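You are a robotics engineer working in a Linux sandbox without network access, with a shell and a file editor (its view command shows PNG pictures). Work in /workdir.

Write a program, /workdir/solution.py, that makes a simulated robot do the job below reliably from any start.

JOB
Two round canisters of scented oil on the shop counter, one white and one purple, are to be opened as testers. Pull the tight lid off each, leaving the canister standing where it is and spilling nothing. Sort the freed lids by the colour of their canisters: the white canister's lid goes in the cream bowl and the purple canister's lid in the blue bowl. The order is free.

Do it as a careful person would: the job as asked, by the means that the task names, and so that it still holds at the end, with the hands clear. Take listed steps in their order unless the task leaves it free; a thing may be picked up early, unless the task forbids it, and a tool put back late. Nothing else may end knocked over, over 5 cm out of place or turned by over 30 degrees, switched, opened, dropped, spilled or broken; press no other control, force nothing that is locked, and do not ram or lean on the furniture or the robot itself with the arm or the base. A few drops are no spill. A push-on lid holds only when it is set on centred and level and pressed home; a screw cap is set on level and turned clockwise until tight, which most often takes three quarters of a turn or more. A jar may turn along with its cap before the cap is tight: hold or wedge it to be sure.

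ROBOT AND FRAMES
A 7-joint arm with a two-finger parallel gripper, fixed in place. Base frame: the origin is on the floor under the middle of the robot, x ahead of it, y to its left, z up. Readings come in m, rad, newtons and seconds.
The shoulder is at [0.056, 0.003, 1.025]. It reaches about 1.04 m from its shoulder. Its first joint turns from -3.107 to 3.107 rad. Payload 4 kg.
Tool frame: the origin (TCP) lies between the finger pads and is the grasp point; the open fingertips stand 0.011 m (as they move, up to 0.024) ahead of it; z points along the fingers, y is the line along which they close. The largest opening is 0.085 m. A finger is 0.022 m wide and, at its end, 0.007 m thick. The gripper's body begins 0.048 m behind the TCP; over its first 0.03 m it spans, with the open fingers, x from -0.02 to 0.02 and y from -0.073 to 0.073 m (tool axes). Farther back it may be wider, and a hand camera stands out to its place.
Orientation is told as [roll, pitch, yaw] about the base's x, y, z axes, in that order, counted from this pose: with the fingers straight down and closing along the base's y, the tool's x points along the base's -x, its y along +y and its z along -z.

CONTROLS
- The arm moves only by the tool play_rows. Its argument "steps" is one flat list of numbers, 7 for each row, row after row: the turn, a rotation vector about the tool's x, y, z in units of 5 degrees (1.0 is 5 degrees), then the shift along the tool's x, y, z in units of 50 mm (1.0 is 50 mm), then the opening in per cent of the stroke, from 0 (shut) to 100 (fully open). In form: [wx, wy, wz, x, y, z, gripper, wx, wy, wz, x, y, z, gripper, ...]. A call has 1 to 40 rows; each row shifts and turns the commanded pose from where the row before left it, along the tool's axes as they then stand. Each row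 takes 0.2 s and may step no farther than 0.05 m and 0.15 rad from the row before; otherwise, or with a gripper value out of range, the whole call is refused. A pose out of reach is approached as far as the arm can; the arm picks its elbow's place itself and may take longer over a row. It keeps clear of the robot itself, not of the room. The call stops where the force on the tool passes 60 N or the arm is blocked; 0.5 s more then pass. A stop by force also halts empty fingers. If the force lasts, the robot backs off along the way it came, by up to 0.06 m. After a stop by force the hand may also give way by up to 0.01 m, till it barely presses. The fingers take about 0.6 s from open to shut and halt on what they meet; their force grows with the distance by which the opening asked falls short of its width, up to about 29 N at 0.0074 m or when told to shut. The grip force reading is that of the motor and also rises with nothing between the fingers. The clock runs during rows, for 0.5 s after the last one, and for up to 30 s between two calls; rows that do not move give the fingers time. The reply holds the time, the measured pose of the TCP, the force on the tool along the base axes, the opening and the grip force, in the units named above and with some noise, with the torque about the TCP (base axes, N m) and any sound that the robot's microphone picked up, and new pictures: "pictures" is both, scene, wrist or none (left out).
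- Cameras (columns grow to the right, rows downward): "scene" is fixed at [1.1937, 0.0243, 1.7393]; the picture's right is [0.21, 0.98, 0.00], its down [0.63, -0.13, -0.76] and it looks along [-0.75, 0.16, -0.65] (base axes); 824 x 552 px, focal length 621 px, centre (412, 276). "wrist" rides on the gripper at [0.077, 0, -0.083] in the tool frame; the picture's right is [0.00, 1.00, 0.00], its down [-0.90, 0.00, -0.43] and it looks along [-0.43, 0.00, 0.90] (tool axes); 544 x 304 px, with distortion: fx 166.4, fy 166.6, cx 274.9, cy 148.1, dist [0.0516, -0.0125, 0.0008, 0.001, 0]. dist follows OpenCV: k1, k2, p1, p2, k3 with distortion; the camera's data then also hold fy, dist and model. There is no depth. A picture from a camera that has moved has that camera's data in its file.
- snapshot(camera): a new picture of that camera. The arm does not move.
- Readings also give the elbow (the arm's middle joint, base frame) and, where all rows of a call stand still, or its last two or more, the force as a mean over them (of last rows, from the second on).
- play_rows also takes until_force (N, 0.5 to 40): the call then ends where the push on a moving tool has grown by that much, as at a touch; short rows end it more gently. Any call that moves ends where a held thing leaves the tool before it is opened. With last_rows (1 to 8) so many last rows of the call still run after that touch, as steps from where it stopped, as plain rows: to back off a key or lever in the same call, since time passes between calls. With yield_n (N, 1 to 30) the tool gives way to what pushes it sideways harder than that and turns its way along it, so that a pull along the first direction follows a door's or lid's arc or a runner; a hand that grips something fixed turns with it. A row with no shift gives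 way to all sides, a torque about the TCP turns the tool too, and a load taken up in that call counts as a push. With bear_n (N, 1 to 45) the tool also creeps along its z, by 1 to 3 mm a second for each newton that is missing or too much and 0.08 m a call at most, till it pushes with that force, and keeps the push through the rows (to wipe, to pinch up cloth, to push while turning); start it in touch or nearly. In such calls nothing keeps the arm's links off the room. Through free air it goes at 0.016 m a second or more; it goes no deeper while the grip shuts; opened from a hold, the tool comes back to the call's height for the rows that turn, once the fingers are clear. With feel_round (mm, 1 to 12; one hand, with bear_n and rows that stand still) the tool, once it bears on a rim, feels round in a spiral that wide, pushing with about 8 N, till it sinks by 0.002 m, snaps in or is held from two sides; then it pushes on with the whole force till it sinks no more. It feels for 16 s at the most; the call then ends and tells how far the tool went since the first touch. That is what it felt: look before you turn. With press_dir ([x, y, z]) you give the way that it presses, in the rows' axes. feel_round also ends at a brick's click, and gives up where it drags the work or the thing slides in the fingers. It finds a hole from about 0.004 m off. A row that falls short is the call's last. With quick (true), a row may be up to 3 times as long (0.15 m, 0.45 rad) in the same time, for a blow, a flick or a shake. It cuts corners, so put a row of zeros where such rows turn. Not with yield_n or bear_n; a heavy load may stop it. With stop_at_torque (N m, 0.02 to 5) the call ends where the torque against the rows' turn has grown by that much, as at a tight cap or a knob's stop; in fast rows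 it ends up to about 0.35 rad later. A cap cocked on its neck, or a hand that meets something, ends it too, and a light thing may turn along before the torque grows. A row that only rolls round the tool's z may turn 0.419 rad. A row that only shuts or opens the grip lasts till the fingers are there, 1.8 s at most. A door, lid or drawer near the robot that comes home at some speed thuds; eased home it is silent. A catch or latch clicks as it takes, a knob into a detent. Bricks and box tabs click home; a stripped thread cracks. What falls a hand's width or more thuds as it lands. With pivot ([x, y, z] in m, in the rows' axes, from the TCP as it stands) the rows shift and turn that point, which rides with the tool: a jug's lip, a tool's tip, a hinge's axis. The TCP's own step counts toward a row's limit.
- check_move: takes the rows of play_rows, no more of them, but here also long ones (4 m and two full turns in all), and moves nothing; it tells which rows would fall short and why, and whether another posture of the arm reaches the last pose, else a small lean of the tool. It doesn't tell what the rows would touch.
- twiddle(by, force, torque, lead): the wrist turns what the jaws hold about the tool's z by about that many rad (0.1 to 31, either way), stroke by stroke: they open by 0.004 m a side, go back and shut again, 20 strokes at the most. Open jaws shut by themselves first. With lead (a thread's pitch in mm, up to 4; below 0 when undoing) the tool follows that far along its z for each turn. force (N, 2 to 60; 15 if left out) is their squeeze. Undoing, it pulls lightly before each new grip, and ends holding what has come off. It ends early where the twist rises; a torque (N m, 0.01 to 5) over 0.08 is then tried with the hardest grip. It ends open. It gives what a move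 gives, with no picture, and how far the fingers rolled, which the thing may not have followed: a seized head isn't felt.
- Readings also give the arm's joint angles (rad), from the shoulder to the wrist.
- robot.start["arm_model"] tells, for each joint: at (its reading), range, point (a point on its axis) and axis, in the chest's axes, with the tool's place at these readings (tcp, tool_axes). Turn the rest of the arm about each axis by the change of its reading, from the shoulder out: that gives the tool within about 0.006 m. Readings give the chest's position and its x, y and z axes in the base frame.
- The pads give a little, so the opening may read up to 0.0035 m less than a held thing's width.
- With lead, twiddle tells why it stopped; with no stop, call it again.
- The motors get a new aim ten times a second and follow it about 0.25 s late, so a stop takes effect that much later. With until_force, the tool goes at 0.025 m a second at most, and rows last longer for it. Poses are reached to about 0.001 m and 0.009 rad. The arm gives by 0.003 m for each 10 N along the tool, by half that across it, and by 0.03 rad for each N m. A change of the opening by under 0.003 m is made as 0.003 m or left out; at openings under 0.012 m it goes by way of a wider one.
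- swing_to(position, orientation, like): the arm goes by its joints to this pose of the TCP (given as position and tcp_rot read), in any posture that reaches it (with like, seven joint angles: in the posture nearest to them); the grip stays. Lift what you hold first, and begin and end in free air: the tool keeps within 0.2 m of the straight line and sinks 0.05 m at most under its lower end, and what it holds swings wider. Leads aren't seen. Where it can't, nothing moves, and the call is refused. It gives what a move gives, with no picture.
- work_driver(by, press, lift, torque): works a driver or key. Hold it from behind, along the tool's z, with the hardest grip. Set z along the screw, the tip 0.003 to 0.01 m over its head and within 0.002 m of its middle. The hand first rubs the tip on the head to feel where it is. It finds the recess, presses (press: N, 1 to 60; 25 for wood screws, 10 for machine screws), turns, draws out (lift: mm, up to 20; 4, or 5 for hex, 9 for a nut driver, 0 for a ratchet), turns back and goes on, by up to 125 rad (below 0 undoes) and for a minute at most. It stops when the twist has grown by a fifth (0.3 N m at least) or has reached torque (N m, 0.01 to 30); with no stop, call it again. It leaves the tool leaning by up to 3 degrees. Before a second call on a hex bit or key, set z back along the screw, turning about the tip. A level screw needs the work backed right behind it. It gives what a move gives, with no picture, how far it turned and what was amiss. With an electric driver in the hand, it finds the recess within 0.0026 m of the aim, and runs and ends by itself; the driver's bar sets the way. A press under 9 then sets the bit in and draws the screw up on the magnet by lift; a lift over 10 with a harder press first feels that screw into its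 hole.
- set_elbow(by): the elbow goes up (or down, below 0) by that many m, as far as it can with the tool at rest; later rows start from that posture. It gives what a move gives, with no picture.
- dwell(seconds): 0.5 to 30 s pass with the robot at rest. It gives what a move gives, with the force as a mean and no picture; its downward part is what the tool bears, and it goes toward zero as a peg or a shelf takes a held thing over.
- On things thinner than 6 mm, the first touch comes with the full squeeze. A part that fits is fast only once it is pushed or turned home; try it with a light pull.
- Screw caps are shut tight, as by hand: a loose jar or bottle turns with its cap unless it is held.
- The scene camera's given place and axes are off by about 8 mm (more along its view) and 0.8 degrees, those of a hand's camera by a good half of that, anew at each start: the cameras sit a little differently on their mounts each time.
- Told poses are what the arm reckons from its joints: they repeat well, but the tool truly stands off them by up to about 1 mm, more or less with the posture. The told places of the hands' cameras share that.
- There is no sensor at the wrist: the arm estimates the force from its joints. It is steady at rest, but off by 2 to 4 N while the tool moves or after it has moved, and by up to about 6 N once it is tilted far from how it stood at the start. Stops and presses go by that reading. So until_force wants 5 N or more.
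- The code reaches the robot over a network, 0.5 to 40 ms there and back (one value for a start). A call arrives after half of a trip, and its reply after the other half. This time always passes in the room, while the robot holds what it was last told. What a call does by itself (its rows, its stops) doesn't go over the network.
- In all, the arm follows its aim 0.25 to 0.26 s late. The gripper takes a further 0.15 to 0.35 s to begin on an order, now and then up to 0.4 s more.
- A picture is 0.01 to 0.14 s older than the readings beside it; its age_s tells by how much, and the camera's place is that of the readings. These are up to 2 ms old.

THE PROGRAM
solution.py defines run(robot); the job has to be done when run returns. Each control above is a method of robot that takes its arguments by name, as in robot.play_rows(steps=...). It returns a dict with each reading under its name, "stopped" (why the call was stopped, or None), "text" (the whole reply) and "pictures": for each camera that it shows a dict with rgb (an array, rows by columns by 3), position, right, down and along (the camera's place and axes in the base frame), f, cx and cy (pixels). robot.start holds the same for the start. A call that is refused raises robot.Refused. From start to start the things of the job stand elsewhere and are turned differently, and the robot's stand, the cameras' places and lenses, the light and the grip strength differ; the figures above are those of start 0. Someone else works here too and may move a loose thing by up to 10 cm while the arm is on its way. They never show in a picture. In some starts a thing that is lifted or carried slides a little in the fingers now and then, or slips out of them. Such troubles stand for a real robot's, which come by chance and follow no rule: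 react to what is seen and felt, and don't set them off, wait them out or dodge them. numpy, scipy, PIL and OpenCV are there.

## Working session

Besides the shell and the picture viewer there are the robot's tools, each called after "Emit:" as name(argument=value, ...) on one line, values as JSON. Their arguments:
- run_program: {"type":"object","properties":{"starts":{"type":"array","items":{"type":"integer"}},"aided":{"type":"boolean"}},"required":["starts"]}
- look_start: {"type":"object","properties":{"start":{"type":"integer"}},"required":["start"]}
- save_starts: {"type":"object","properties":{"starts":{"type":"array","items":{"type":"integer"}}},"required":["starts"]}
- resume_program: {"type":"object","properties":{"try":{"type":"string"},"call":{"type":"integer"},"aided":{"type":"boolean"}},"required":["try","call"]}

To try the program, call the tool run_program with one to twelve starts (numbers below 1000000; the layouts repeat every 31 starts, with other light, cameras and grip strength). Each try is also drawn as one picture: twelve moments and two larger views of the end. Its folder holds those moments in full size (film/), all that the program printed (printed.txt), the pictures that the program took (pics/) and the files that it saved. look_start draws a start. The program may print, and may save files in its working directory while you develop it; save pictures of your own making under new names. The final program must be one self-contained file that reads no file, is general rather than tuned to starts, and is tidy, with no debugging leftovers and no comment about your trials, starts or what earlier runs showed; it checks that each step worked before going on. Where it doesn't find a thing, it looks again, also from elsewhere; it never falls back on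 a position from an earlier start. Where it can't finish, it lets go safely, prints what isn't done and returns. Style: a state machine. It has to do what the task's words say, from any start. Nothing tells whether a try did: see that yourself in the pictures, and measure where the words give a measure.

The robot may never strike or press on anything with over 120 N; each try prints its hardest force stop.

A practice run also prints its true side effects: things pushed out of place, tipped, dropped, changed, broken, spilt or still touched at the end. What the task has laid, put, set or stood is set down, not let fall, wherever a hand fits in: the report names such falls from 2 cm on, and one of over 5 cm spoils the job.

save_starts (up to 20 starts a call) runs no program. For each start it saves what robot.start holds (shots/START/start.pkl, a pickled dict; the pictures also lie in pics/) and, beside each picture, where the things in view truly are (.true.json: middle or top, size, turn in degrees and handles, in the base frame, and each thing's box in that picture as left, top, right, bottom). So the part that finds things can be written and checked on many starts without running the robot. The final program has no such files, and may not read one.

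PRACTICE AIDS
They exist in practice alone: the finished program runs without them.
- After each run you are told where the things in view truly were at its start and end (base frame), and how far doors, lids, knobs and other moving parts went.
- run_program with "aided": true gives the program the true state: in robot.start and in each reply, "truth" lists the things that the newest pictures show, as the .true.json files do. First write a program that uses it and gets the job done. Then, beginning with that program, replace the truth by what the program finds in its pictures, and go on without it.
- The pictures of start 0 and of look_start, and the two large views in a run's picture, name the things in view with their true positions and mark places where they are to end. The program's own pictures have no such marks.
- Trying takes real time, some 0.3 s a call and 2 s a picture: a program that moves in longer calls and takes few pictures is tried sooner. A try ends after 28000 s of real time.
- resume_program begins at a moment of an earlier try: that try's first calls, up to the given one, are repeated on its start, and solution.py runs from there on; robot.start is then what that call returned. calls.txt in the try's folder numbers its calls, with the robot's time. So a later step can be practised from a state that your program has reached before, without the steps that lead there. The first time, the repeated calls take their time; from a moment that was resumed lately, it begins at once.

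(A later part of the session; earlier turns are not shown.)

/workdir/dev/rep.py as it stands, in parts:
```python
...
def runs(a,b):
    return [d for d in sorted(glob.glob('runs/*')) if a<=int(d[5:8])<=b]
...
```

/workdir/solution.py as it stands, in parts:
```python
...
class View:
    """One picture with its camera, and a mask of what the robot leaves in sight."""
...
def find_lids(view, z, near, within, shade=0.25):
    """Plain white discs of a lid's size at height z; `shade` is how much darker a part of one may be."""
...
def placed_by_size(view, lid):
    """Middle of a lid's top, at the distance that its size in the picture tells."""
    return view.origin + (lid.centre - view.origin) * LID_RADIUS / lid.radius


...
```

View /workdir/runs/039_start93000/film.png

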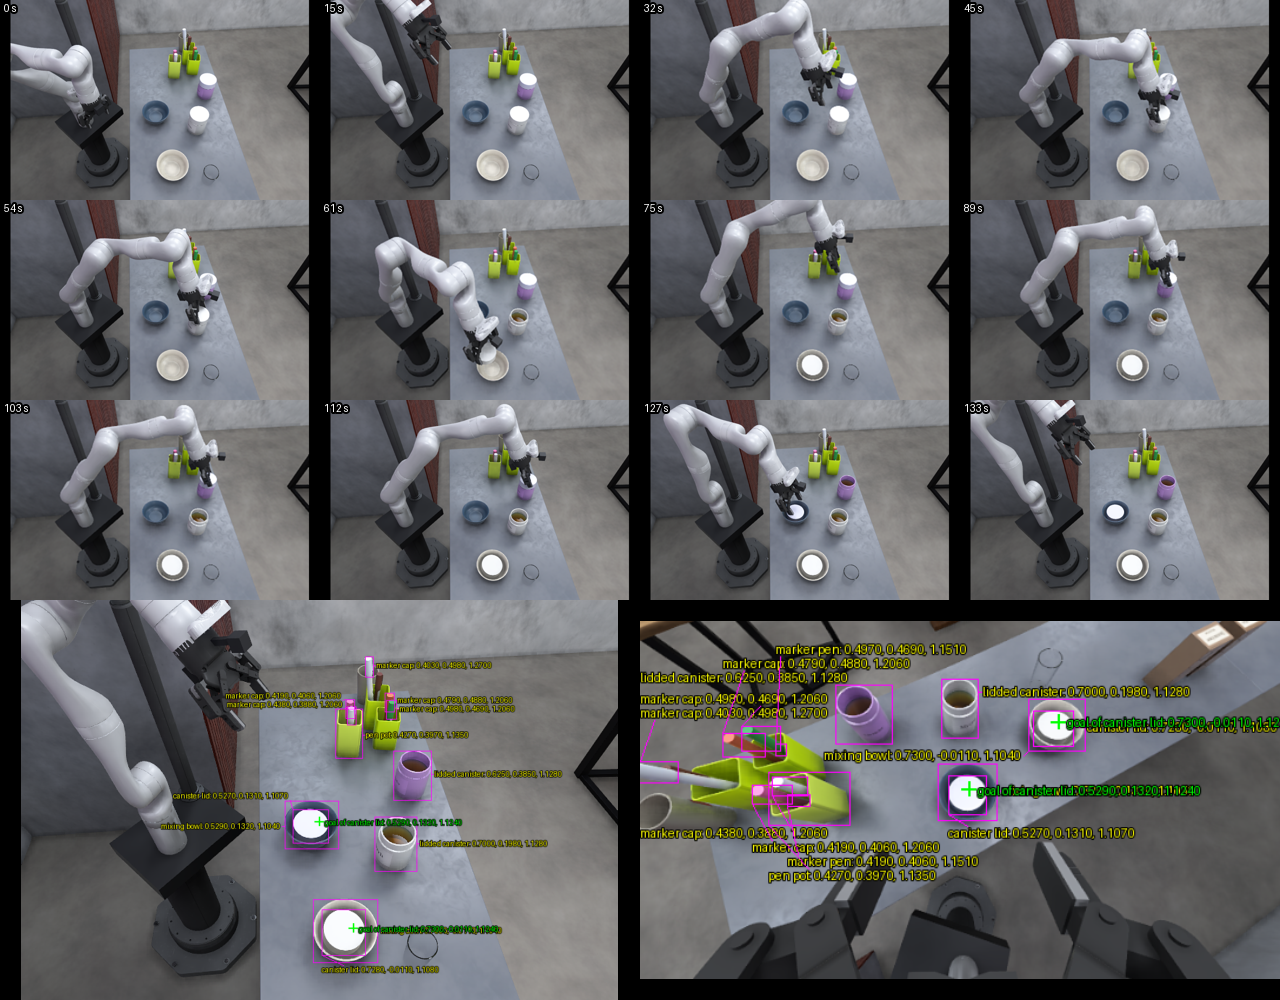

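```bash
cd /workdir && cat runs/039_start93000/calls.txt | tr '\n' ';' | sed 's/ s play_rows//g'; echo; ls runs/039_start93000/pics | tr '\n' ' '; echo; echo; cat runs/039_start93004/calls.txt | tr '\n' ';' | sed 's/ s play_rows//g'; echo; ls runs/039_start93004/pics | grep png | tr '\n' ' '
```

```text
1 4.0;2 13.1 s swing_to;3 13.1 s check_move;4 14.2;5 14.9;6 16.9 s check_move;7 20.0;8 20.7;9 22.6;10 23.4;11 26.7;12 27.4;13 29.6;14 30.3;15 30.4 s check_move;16 31.5;17 32.2;18 33.6;19 34.3;20 36.6;21 37.4;22 38.7;23 39.7;24 45.2;25 46.4;26 51.9;27 53.1;28 53.9;29 55.2;30 55.9;31 57.2;32 57.3 s check_move;33 60.6;34 61.3;35 62.5;36 64.2;37 64.9;38 66.1;39 67.6;40 68.3;41 70.6;42 71.1 s check_move;43 75.4;44 76.2;45 77.5;46 78.2;47 80.5;48 81.2;49 82.6;50 83.5;51 89.0;52 91.0;53 96.5;54 97.6;55 103.3;56 104.6;57 110.3;58 111.2;59 112.0;60 113.3;61 114.0;62 115.4;63 115.4 s check_move;64 119.1;65 119.8;66 121.0;67 122.7;68 123.4;69 124.8;70 126.3;71 127.0;72 128.8;73 129.3 s check_move;74 132.1;75 132.8;
000_scene.json 000_scene.png 000_wrist.json 000_wrist.png 006_scene.json 006_scene.png 006_wrist.json 006_wrist.png 010_wrist.json 010_wrist.png 012_wrist.json 012_wrist.png 015_wrist.json 015_wrist.png 017_wrist.json 017_wrist.png 020_wrist.json 020_wrist.png 023_wrist.json 023_wrist.png 025_wrist.json 025_wrist.png 035_scene.json 035_scene.png 037_scene.json 037_scene.png 041_wrist.json 041_wrist.png 045_wrist.json 045_wrist.png 049_scene.json 049_scene.png 049_wrist.json 049_wrist.png 054_wrist.json 054_wrist.png 056_wrist.json 056_wrist.png 059_wrist.json 059_wrist.png 074_scene.json 074_scene.png 076_scene.json 076_scene.png 080_wrist.json 080_wrist.png 084_wrist.json 084_wrist.png 087_scene.json 087_scene.png 087_wrist.json 087_wrist.png 091_scene.json 091_scene.png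 091_wrist.json 091_wrist.png 

1 4.2;2 13.0 s swing_to;3 13.0 s check_move;4 14.1;5 14.8;6 16.8 s check_move;7 18.7;8 19.4;9 21.4;10 22.1;11 25.4;12 26.1;13 28.1;14 28.8;15 28.9 s check_move;16 30.0;17 30.7;18 32.1;19 32.8;20 35.1;21 35.8;22 37.2;23 38.1;24 43.6;25 44.5;26 45.2;27 46.5;28 47.2;29 48.6;30 48.7 s check_move;31 51.6;32 52.3;33 53.3;34 55.0;35 55.7;36 57.3;37 58.8;38 59.5;39 61.6;40 62.1 s check_move;41 66.2;42 66.9;43 68.3;44 69.0;45 71.3;46 72.1;47 74.2;48 75.1;49 81.4;50 83.0;51 83.7;52 85.0;53 85.8;54 87.1;55 87.2 s check_move;56 90.5;57 91.3;58 92.4;59 94.1;60 94.8;61 96.1;62 97.7;63 98.4;64 100.1;65 100.5 s check_move;66 104.7;67 105.4;68 107.0;69 107.9;70 108.0 s check_move;71 110.8;72 111.6;73 115.9 s check_move;74 118.6;75 119.3;76 121.3 s check_move;77 122.7;78 123.4;79 124.0 s check_move;80 127.1;81 127.8;
000_scene.png 000_wrist.png 006_scene.png 006_wrist.png 009_wrist.png 012_wrist.png 014_wrist.png 017_wrist.png 020_wrist.png 022_wrist.png 025_wrist.png 031_scene.png 033_scene.png 037_wrist.png 041_wrist.png 045_scene.png 045_wrist.png 050_wrist.png 052_wrist.png 055_wrist.png 061_scene.png 063_scene.png 067_wrist.png 071_wrist.png 075_scene.png 075_wrist.png 080_scene.png 080_wrist.png 085_scene.png 085_wrist.png 089_scene.png 089_wrist.png 092_wrist.png 096_scene.png 096_wrist.png # notes (dev only)
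```

```bash
cd /workdir && python3 - <<'E'
from PIL import Image, ImageDraw
import json
d='runs/039_start93000/pics/'
names=['025','041','045','049','059','080','084','087']
W,H=544,304
im=Image.new('RGB',(W*4,H*2))
for i,n in enumerate(names):
    p=Image.open(d+n+'_wrist.png').convert('RGB')
    ImageDraw.Draw(p).text((4,4),n,fill=(255,255,0))
    im.paste(p,(W*(i%4),H*(i//4)))
    j=json.load(open(d+n+'_wrist.json'))
    print(n,{k:j[k] for k in ('position','along') if k in j})
im.save('/tmp/m93000.png')
E
sed -n 1,75p solution.py
```

```text
025 {'position': [0.7353, 0.2105, 1.296], 'along': [-0.0446, -0.0109, -0.9989]}
041 {'position': [0.7364, -0.008, 1.2812], 'along': [-0.039, 0.0015, -0.9992]}
045 {'position': [0.7691, -0.0115, 1.2461], 'along': [-0.039, 0.0015, -0.9992]}
049 {'position': [0.7685, -0.0117, 1.276], 'along': [-0.0394, 0.0016, -0.9992]}
059 {'position': [0.6518, 0.4045, 1.2971], 'along': [0.0146, 0.005, -0.9999]}
080 {'position': [0.5272, 0.1341, 1.2838], 'along': [0.01, 0.0035, -1.0]}
084 {'position': [0.5589, 0.1395, 1.2486], 'along': [0.0102, 0.0041, -1.0]}
087 {'position': [0.5586, 0.1396, 1.2781], 'along': [0.0099, 0.0036, -1.0]}
"""Open the two oil canisters and sort their lids into the two bowls.

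A straight pull lifts a canister along with its tight lid, so the lid is pulled with a slight
lean against the standing canister until it pops, and only then lifted.  Things are found as
level circles of known size (lid tops and bowl rims) in the pictures of both cameras.
The job itself is the state machine `Job`.
"""
import copy
import itertools
import re
from dataclasses import dataclass

import cv2
import numpy as np
from scipy.spatial.transform import Rotation

# The shop's things (m).
COUNTER = 1.079
LID_RADIUS, LID_HEIGHT = 0.038, 0.028
LID_TOP = COUNTER + 0.108
BOWL_RADIUS, BOWL_RIM = 0.0572, COUNTER + 0.049
LID_TOP_IN_BOWL = COUNTER + 0.045
LID_TOP_ON_COUNTER = COUNTER + LID_HEIGHT
CLUTTER_TOP = COUNTER + 0.155
MOST_SHIFT = 0.16      # how far from its known place a thing is looked for
MOST_SPREAD = 0.6      # how far from the others a thing of the job may stand
BOWL_FOR = {"white": "cream", "purple": "blue"}

# The robot (m).
SHOULDER = np.array([0.056, 0.003, 1.025])
UPPER_ARM, FOREARM, WRIST_TO_TCP = 0.421, 0.314, 0.31
WRIST_REACH = 0.718
STROKE = 0.085
MOST_ROWS = 40
HAND_CAMERA = np.array([0.077, 0.0, -0.083])    # in the tool frame
CAMERA_DOUBT = 0.02    # how far a camera may stand from its told place
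UP = np.array([0.0, 0.0, 1.0])
FINGERS_DOWN = np.diag([-1.0, 1.0, -1.0])


# ---------------------------------------------------------------- geometry

def turn(vector):
    return Rotation.from_rotvec(vector).as_matrix()


def heading(azimuth):
    return np.array([np.cos(azimuth), np.sin(azimuth), 0.0])


def bearing(point):
    """Azimuth of a point as seen from the shoulder."""
    return np.arctan2(point[1] - SHOULDER[1], point[0] - SHOULDER[0])


def at_height(point, z):
    return np.array([point[0], point[1], z])


def apart(a, b):
    """Level distance between two points."""
    return np.hypot(a[0] - b[0], a[1] - b[1])


def ring(centre, radius, angles):
    """Points of level circles, indexed by (radius..., angle, xyz)."""
    spokes = np.stack([np.cos(angles), np.sin(angles), np.zeros_like(angles)], -1)
    return centre + np.asarray(radius)[..., None, None] * spokes


def tool_axes(azimuth, tilt):
    """Fingers tilted from straight down towards an azimuth, closing level, camera on top."""
    z = np.sin(tilt) * heading(azimuth) - np.cos(tilt) * UP
    x = np.cos(tilt) * heading(azimuth) + np.sin(tilt) * UP
    return np.column_stack([x, np.cross(z, x), z])
```

View /tmp/m93000.png

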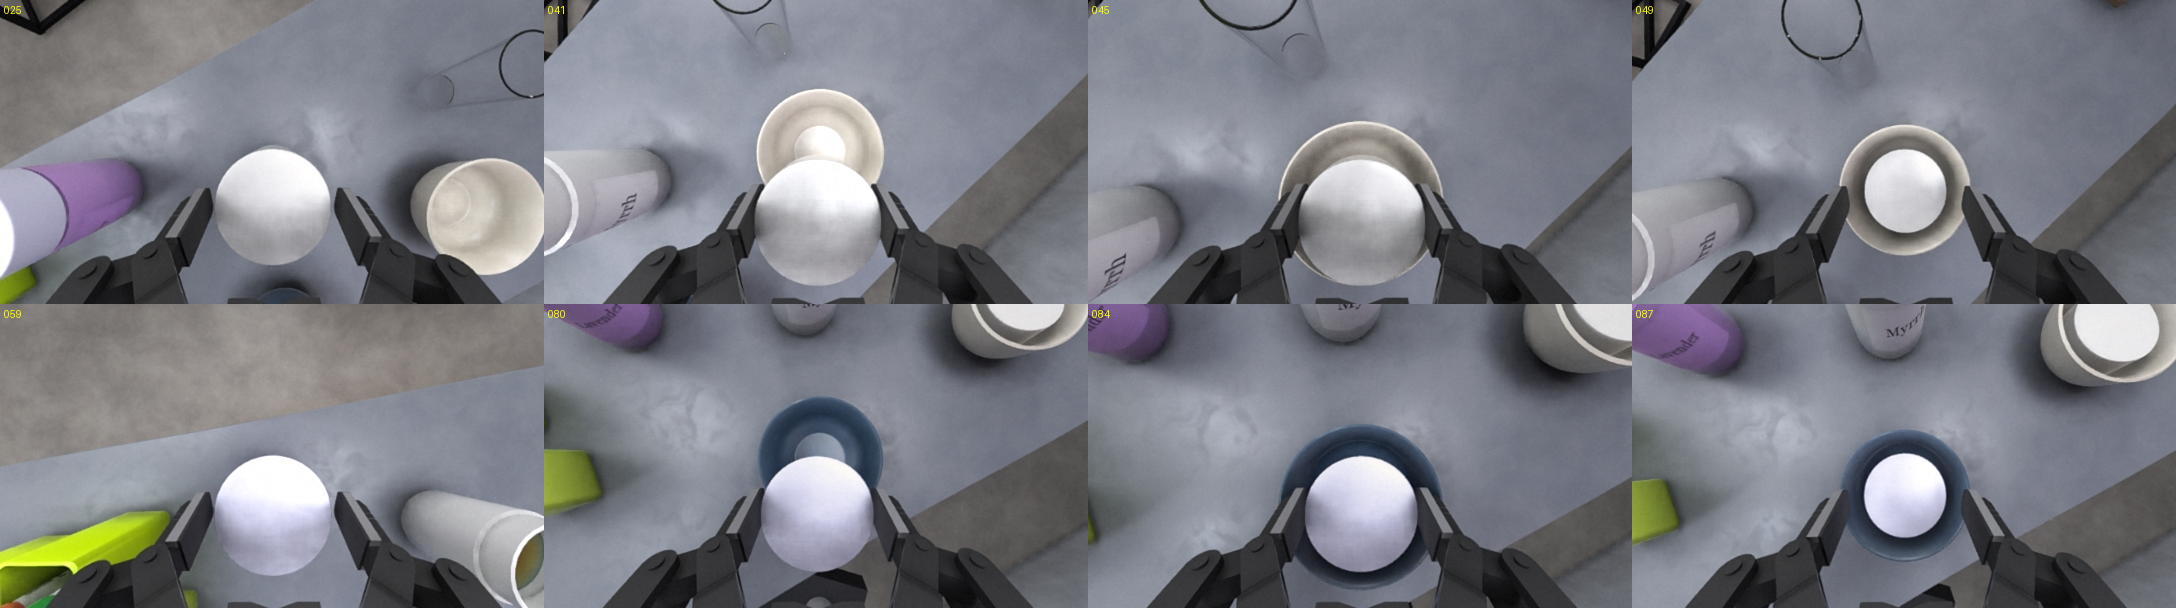

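```bash
cd /workdir && grep -n "^def \|^class " solution.py | head -60 && sed -n '/^class View/,/^def /p' solution.py | head -120 && sed -n '/^def placed_by_size/,/^def /p' solution.py && sed -n '/^def find_leaning_lid/,/^def /p' solution.py; cat runs/039_start93000/pics/041_wrist.json
```

```text
43:def turn(vector):
47:def heading(azimuth):
51:def bearing(point):
56:def at_height(point, z):
60:def apart(a, b):
65:def ring(centre, radius, angles):
71:def tool_axes(azimuth, tilt):
78:def box(x, y, z, spacing=np.inf):
84:def finger_boxes(gap, spacing=np.inf):
95:def wrist_boxes(spacing=np.inf):
103:def pose_of(reading):
113:class View:
189:class Circle:
201:def is_outline(view, point, outwards):
207:def circle_votes(view, image, z, radius, near, within, bowl):
237:def fit_circle(view, image, centre, radius, bowl):
268:def find_circles(view, image, z, radius, near, within, least_seen, least_support, bowl=False):
282:def against_surround(view, circle, inner):
292:def find_lids(view, z, near, within, shade=0.25):
305:def find_loose_lids(view, z, near, within):
316:def placed_by_size(view, lid):
321:def find_leaning_lid(view, near, within):
335:def body_colour(view, centre):
349:def find_canisters(view, known, bowls):
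361:def find_rims(view, colour, near, within, least_seen):
367:def find_bowl(view, colour, near, within, least_seen=0.4):
383:def find_things(view, known):
395:def find_clutter(views, things):
412:def canister_rose(before, after, centre, lift):
431:class Pose:
464:def clearance(position, axes, obstacles, held=None):
476:def choose_pose(position, obstacles, tilt):
491:def between(start, end, step, twist):
499:class Arm:
614:class Job:
1080:def run(robot):
class View:
    """One picture with its camera, and a mask of what the robot leaves in sight."""

    def __init__(self, reading, camera, offset=np.zeros(3), held=None):
        """`offset` corrects the camera's place (tool frame for the wrist camera, else base
        frame); `held` are points of a thing in the hand, in the tool frame."""
        picture = reading["pictures"][camera]
        tcp, axes = pose_of(reading)
        self.camera = camera
        self.origin = picture["position"] + (axes @ offset if camera == "wrist" else offset)
        self.axes = np.column_stack([picture["right"], picture["down"], picture["along"]])
        self.focal = np.array([picture["f"], picture.get("fy", picture["f"])])
        self.middle = np.array([picture["cx"], picture["cy"]]) - 0.5
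        self.dist = picture.get("dist", np.zeros(5))

        logs = np.log(cv2.GaussianBlur(picture["rgb"].astype(np.float32), (0, 0), 0.7) + 8)
        red, green, blue = cv2.split(logs)
        self.light = (red + green + blue) / 3
        self.blue = blue - red
        self.violet = (red + blue) / 2 - green

        solids = finger_boxes(reading["finger_gap"]) + ([] if held is None else [held])
        if camera == "scene":
            solids += wrist_boxes()
        solids = [tcp + solid @ axes.T for solid in solids]
        if camera == "scene":
            joints = [SHOULDER + 0.15 * UP, np.array(reading["elbow"]), tcp - WRIST_TO_TCP * axes[:, 2]]
            cube = box(*[(-0.04, 0.04)] * 3)
            solids += [np.vstack([a + cube, b + cube]) for a, b in zip(joints, joints[1:])]
        covered = np.zeros(self.light.shape, np.uint8)
        for solid in solids:
            pixels = np.clip(self.project(solid), -4000, 4000).round().astype(np.int32)
            cv2.fillConvexPoly(covered, cv2.convexHull(pixels), 1)
        covered[[0, -1], :] = covered[:, [0, -1]] = 1
        self.typical, self.brightest = np.percentile(self.light[covered == covered.min()], [50, 99.8])
        self.open = 1 - cv2.dilate(covered, np.ones((5, 5), np.uint8)).astype(np.float32)

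    def levelled(self, about, lean):
        """The same picture in a frame turned about a point, so that a thing with this lean lies level."""
        view = copy.copy(self)
        view.origin, view.axes = about + turn(-lean) @ (self.origin - about), turn(-lean) @ self.axes
        return view

    def project(self, points):
        local = (points - self.origin) @ self.axes
        depth = np.maximum(local[..., 2], 1e-3)
        x, y = local[..., 0] / depth, local[..., 1] / depth
        k1, k2, p1, p2, k3 = self.dist
        r2 = np.minimum(x * x + y * y, 4.0)
        xc, yc = np.clip(x, -2, 2), np.clip(y, -2, 2)
        radial = 1 + r2 * (k1 + r2 * (k2 + r2 * k3))
        u = x * radial + 2 * p1 * xc * yc + p2 * (r2 + 2 * xc * xc)
        v = y * radial + 2 * p2 * xc * yc + p1 * (r2 + 2 * yc * yc)
        return np.stack([u, v], -1) * self.focal + self.middle

    def sample(self, points, *images):
        """Values of the images at a 2-D array of points, and whether each point is in sight."""
        pixels = np.clip(self.project(points), -10, 10000).astype(np.float32)
        values = [cv2.remap(image, pixels, None, cv2.INTER_LINEAR, borderMode=cv2.BORDER_REPLICATE)
                  for image in images + (self.open,)]
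        return values[:-1] + [values[-1] > 0.99]

    def colour(self, points):
        """Rows of (light, blue, violet) at those of the points that are in sight."""
        *values, seen = self.sample(points, self.light, self.blue, self.violet)
        return np.stack(values, -1)[seen]

    def pixel_size(self, point):
        return (point - self.origin) @ self.axes[:, 2] / self.focal[0]

    def facing(self, point):
        """Azimuth from a point to the camera."""
        return np.arctan2(self.origin[1] - point[1], self.origin[0] - point[0])


@dataclass
class Circle:
    centre: np.ndarray
    radius: float
    seen: float      # share of the circle that is in sight
    support: float   # share of that part along which the picture has an edge


ANGLES = np.linspace(0, 2 * np.pi, 90, endpoint=False)
LEANS = [0.16 * step * heading(azimuth) for step in range(5)
         for azimuth in np.linspace(0, 2 * np.pi, max(6 * step, 1), endpoint=False)]


def is_outline(view, point, outwards):
def placed_by_size(view, lid):
    """Middle of a lid's top, at the distance that its size in the picture tells."""
    return view.origin + (lid.centre - view.origin) * LID_RADIUS / lid.radius


def find_leaning_lid(view, near, within):
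def find_leaning_lid(view, near, within):
    """Middle of a loose lid that may lean, at the height of the lowest point of its top, or None."""
    fits = []
    for lean in LEANS:
        level, slope = view.levelled(near, lean), np.linalg.norm(lean)
        for lid in find_loose_lids(level, near[2], near, within):
            top = near + turn(lean) @ (placed_by_size(level, lid) - near)
            fits.append((lid.support * np.sqrt(lid.seen) - 0.2 * slope, top - LID_RADIUS * np.sin(slope) * UP))
    if not fits:
        return None
    place = max(fits, key=lambda fit: fit[0])[1]
    return at_height(place, max(place[2], LID_TOP_ON_COUNTER))


def body_colour(view, centre):
{"position": [0.7364, -0.008, 1.2812], "right": [-0.0183, -0.9999, -0.0008], "down": [-0.9991, 0.0183, 0.039], "along": [-0.039, 0.0015, -0.9992], "f": 166.4, "cx": 274.9, "cy": 148.1, "fy": 166.6, "dist": [0.0516, -0.0125, 0.0008, 0.001, 0], "model": "radial", "age_s": 0.024}
```

```bash
cd /workdir && python3 - <<'E'
from PIL import Image, ImageDraw
d='runs/039_start93000/pics/'
im=Image.new('RGB',(4*480,600))
for i,(n,box) in enumerate([('035',(480,220,600,370)),('037',(480,220,600,370)),('074',(510,120,630,270)),('076',(510,120,630,270))]):
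    p=Image.open(d+n+'_scene.png').convert('RGB').crop(box).resize((480,600),Image.LANCZOS)
    ImageDraw.Draw(p).text((4,4),n,fill=(255,0,0))
    im.paste(p,(480*i,0))
im.save('/tmp/s93000.png')
E
```

```text
(no output)
```

View /tmp/s93000.png

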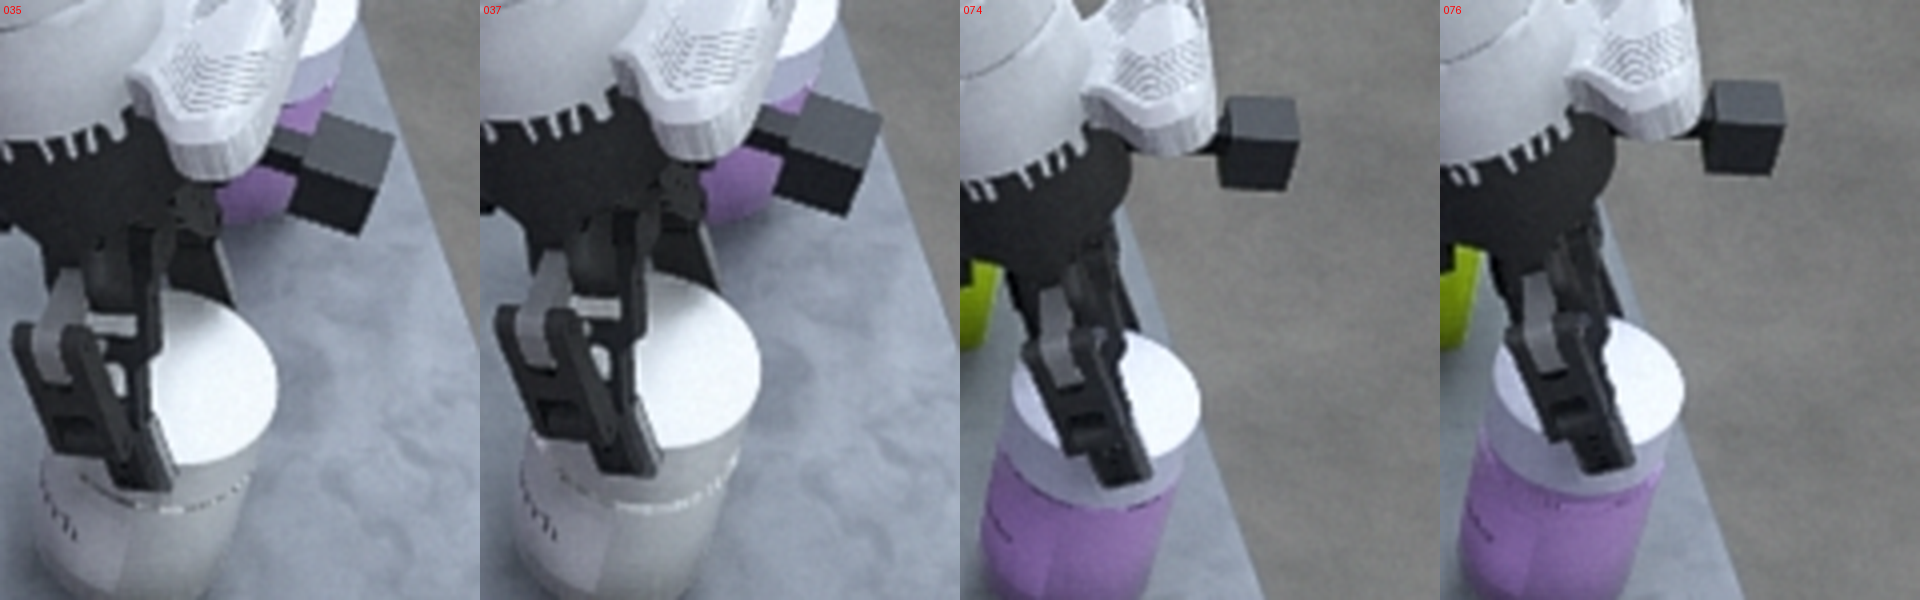

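```bash
cd /workdir && cat > dev/t_slide.py <<'E'
"""Place of the held lid in the tool frame in every wrist picture of the given runs."""
import sys, glob, json, re
import numpy as np
from PIL import Image
sys.path.insert(0, '/workdir')
import solution as S
from scipy.spatial.transform import Rotation
CAM = np.column_stack([[0,1,0],[-0.9,0,-0.43],[-0.43,0,0.9]]).astype(float)
CAM /= np.linalg.norm(CAM, axis=0)
def load(path):
    j = json.load(open(path.replace('.png', '.json')))
    pic = {k: np.array(v) if isinstance(v, list) else v for k, v in j.items()}
    pic['rgb'] = np.array(Image.open(path).convert('RGB'))
    R = np.column_stack([pic['right'], pic['down'], pic['along']]) @ np.linalg.inv(CAM)
    u,_,vt = np.linalg.svd(R); R = u@vt
    tcp = pic['position'] - R @ S.HAND_CAMERA
    return pic, tcp, R
for run in sorted(sum((glob.glob(f'runs/{n}_start*') for n in sys.argv[1:]), [])):
    out = []
    for path in sorted(glob.glob(run + '/pics/*_wrist.png')):
        pic, tcp, R = load(path)
        if not (1.13 < tcp[2] < 1.15 or 1.17 < tcp[2] < 1.195):
            continue
        S.pose_of = lambda r: (tcp, R)
        v = S.View({'pictures': {'wrist': pic}, 'finger_gap': 0.076}, 'wrist')
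        lids = S.find_lids(v, tcp[2] + 0.001, tcp, 0.02, S.HAND_SHADE)
        if lids:
            p = (S.placed_by_size(v, lids[0]) - tcp) @ R * 1000
            out.append(f"{path[-13:-10]}@{tcp[2]:.3f}:({p[0]:+.0f},{p[2]:+.0f})")
    print(run[5:], ' '.join(out))
E
python3 dev/t_slide.py 036 038 039 2>&1 | cut -c1-260
```

```text
036_start5006 025@1.189:(+3,-6) 037@1.175:(+2,-6) 041@1.140:(+2,-6) 055@1.190:(+3,-5) 067@1.174:(+4,-6) 071@1.139:(+4,-6)
036_start5117 025@1.190:(+2,-1) 038@1.175:(+2,-1) 042@1.140:(+3,-1) 056@1.188:(-1,+4) 072@1.175:(+14,+1) 075@1.140:(+2,-3)
036_start5232 026@1.189:(-1,+1) 039@1.175:(-0,+2) 045@1.175:(-1,+0) 052@1.175:(-1,+0) 059@1.176:(-1,+0) 066@1.175:(-1,+1) 073@1.175:(-2,-1) 087@1.174:(-8,-1) 094@1.176:(-8,-1) 101@1.175:(-8,-1)
036_start5349 025@1.189:(-6,+1) 037@1.175:(-5,+2) 041@1.140:(-5,+1) 055@1.189:(-6,+1) 071@1.140:(-6,+1)
036_start5468 025@1.190:(-5,+8) 072@1.176:(-3,+9) 075@1.141:(-3,+8)
036_start5573 056@1.189:(-2,-5) 068@1.176:(-2,-5)
036_start5681 025@1.189:(+2,-0) 040@1.174:(+1,+1) 044@1.139:(+2,+0) 058@1.189:(+1,-0) 070@1.176:(+2,-1) 074@1.140:(+2,-1)
036_start5790 026@1.189:(+3,-0) 039@1.172:(+4,-0) 045@1.175:(+3,+0) 052@1.176:(+4,+0) 059@1.177:(+4,+0) 066@1.176:(+3,+1) 073@1.176:(+3,+1) 080@1.177:(+3,+1) 087@1.175:(+3,+1) 094@1.176:(+3,+1) 101@1.175:(+3,+1) 118@1.190:(+4,+1) 130@1.176:(+4,+1) 133@1.140:(+
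036_start5804 028@1.189:(-0,-0) 042@1.175:(+0,-0) 045@1.139:(+1,-1) 059@1.190:(-1,+1) 072@1.176:(-0,-1) 075@1.140:(+0,-1)
036_start5925 025@1.189:(+0,-6) 037@1.176:(-0,-5) 041@1.140:(+0,-6) 055@1.190:(-0,-5) 067@1.174:(+1,-5) 071@1.138:(+2,-5)
038_start6202 025@1.189:(+2,+4) 038@1.175:(+3,+3) 042@1.139:(+3,+3) 056@1.189:(+1,+3) 069@1.174:(+2,+2) 072@1.138:(+2,+2)
038_start6203 025@1.190:(-2,+5) 038@1.175:(-1,+5) 042@1.139:(-1,+4) 056@1.190:(-2,+5) 068@1.176:(-2,+5) 072@1.140:(-1,+5)
038_start6215 025@1.189:(-3,+8) 041@1.175:(-4,+9) 044@1.140:(-3,+8) 058@1.189:(-3,+7) 070@1.175:(-4,+7) 074@1.140:(-3,+6)
038_start6216 039@1.175:(-2,-5)
038_start6221 054@1.189:(-6,+10)
038_start6222 037@1.175:(-3,+6) 041@1.139:(-2,+5) 055@1.189:(-3,+6) 067@1.174:(-3,+6) 071@1.139:(-3,+5)
038_start6223 025@1.189:(-4,+1) 038@1.176:(-4,+1) 042@1.140:(-3,+0) 056@1.190:(-5,+2) 072@1.140:(-5,+1)
038_start6224 026@1.189:(+1,-2) 039@1.175:(+1,-2) 042@1.139:(+2,-3) 055@1.190:(+0,-2) 068@1.175:(+1,-2) 072@1.140:(+1,-3)
038_start6226 042@1.140:(-8,+9)
038_start6229 025@1.189:(-6,+5) 038@1.175:(-6,+5) 042@1.140:(-5,+4) 072@1.139:(-5,+4)
038_start6233 025@1.189:(-9,+3) 037@1.176:(-10,+1) 041@1.140:(-9,-0) 055@1.190:(-11,+3) 071@1.176:(-10,+3) 074@1.140:(-10,+2)
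038_start6255 
039_start93000 025@1.190:(-5,-1) 059@1.189:(-6,-2) 080@1.175:(-8,+1) 084@1.140:(-8,+0)
039_start93001 025@1.190:(-2,+3) 038@1.175:(-2,+4) 042@1.139:(-2,+2) 055@1.190:(-3,+4) 072@1.139:(-5,+2)
039_start93004 025@1.190:(-3,+4) 037@1.175:(-4,+4) 041@1.140:(-3,+4) 055@1.190:(-4,+4) 067@1.175:(-4,+3) 071@1.139:(-3,+2)
039_start93005 025@1.189:(-2,-3) 037@1.176:(-2,-3) 041@1.141:(-1,-3) 055@1.190:(-1,-2) 068@1.175:(-1,-3) 071@1.140:(-1,-3)
039_start93006 025@1.190:(-1,+9) 075@1.140:(-0,+9)
039_start93007 029@1.189:(-1,+4) 042@1.175:(-1,+4) 045@1.140:(-0,+3) 059@1.189:(-2,+4) 072@1.176:(-1,+4) 075@1.141:(-1,+4)
039_start93008 041@1.139:(+2,+2) 067@1.175:(-6,+7) 071@1.140:(-6,+7)
039_start93009 025@1.190:(-5,+6) 038@1.175:(-5,+6) 042@1.140:(-5,+6) 056@1.189:(-6,+5) 072@1.139:(-6,+5)
039_start93010 026@1.190:(+1,+7) 039@1.175:(+0,+6) 042@1.140:(+1,+5) 056@1.189:(+0,+7) 075@1.140:(+1,+6)
039_start93011 027@1.189:(-6,+5) 041@1.176:(-6,+5) 044@1.140:(-5,+5) 058@1.189:(-6,+5) 074@1.139:(-6,+5)
039_start93012 025@1.190:(+2,-2) 038@1.176:(+2,-2) 042@1.140:(+2,-2) 056@1.189:(+1,-2) 071@1.175:(+2,-2) 075@1.140:(+2,-3)
039_start93013 025@1.190:(-1,+3) 037@1.175:(-2,+3) 041@1.140:(-1,+3) 055@1.190:(-2,+3) 067@1.175:(-2,+3) 071@1.140:(-2,+3)
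```

```bash
cd /workdir; python3 - <<'E'
from PIL import Image, ImageDraw
import glob
for run in ('038','039'):
    ds=sorted(glob.glob(f'runs/{run}_start*'))
    im=Image.new('RGB',(4*544,3*304))
    for i,d in enumerate(ds):
        p=Image.open(sorted(glob.glob(d+'/pics/*_wrist.png'))[-1]).convert('RGB')
        ImageDraw.Draw(p).text((4,4),d[5:],fill=(255,255,0))
        im.paste(p,(544*(i%4),304*(i//4)))
    im.save(f'/tmp/end{run}.png')
E
md5sum solution.py runs/039_start93013/solution.py runs/038_start6202/solution.py; grep -nE "open\(|pickle|truth|imwrite|\.save" solution.py; grep -n "print(" solution.py
```

```text
a49f7c8182360bcf5e20e2f4bf10a282  solution.py
a49f7c8182360bcf5e20e2f4bf10a282  runs/039_start93013/solution.py
a49f7c8182360bcf5e20e2f4bf10a282  runs/038_start6202/solution.py
1074:            print(f"Not done: the {colour} canister's lid is not in the {BOWL_FOR[colour]} bowl ({reason}).")
1076:            print("Both canisters are open and each lid lies in its bowl.")
```

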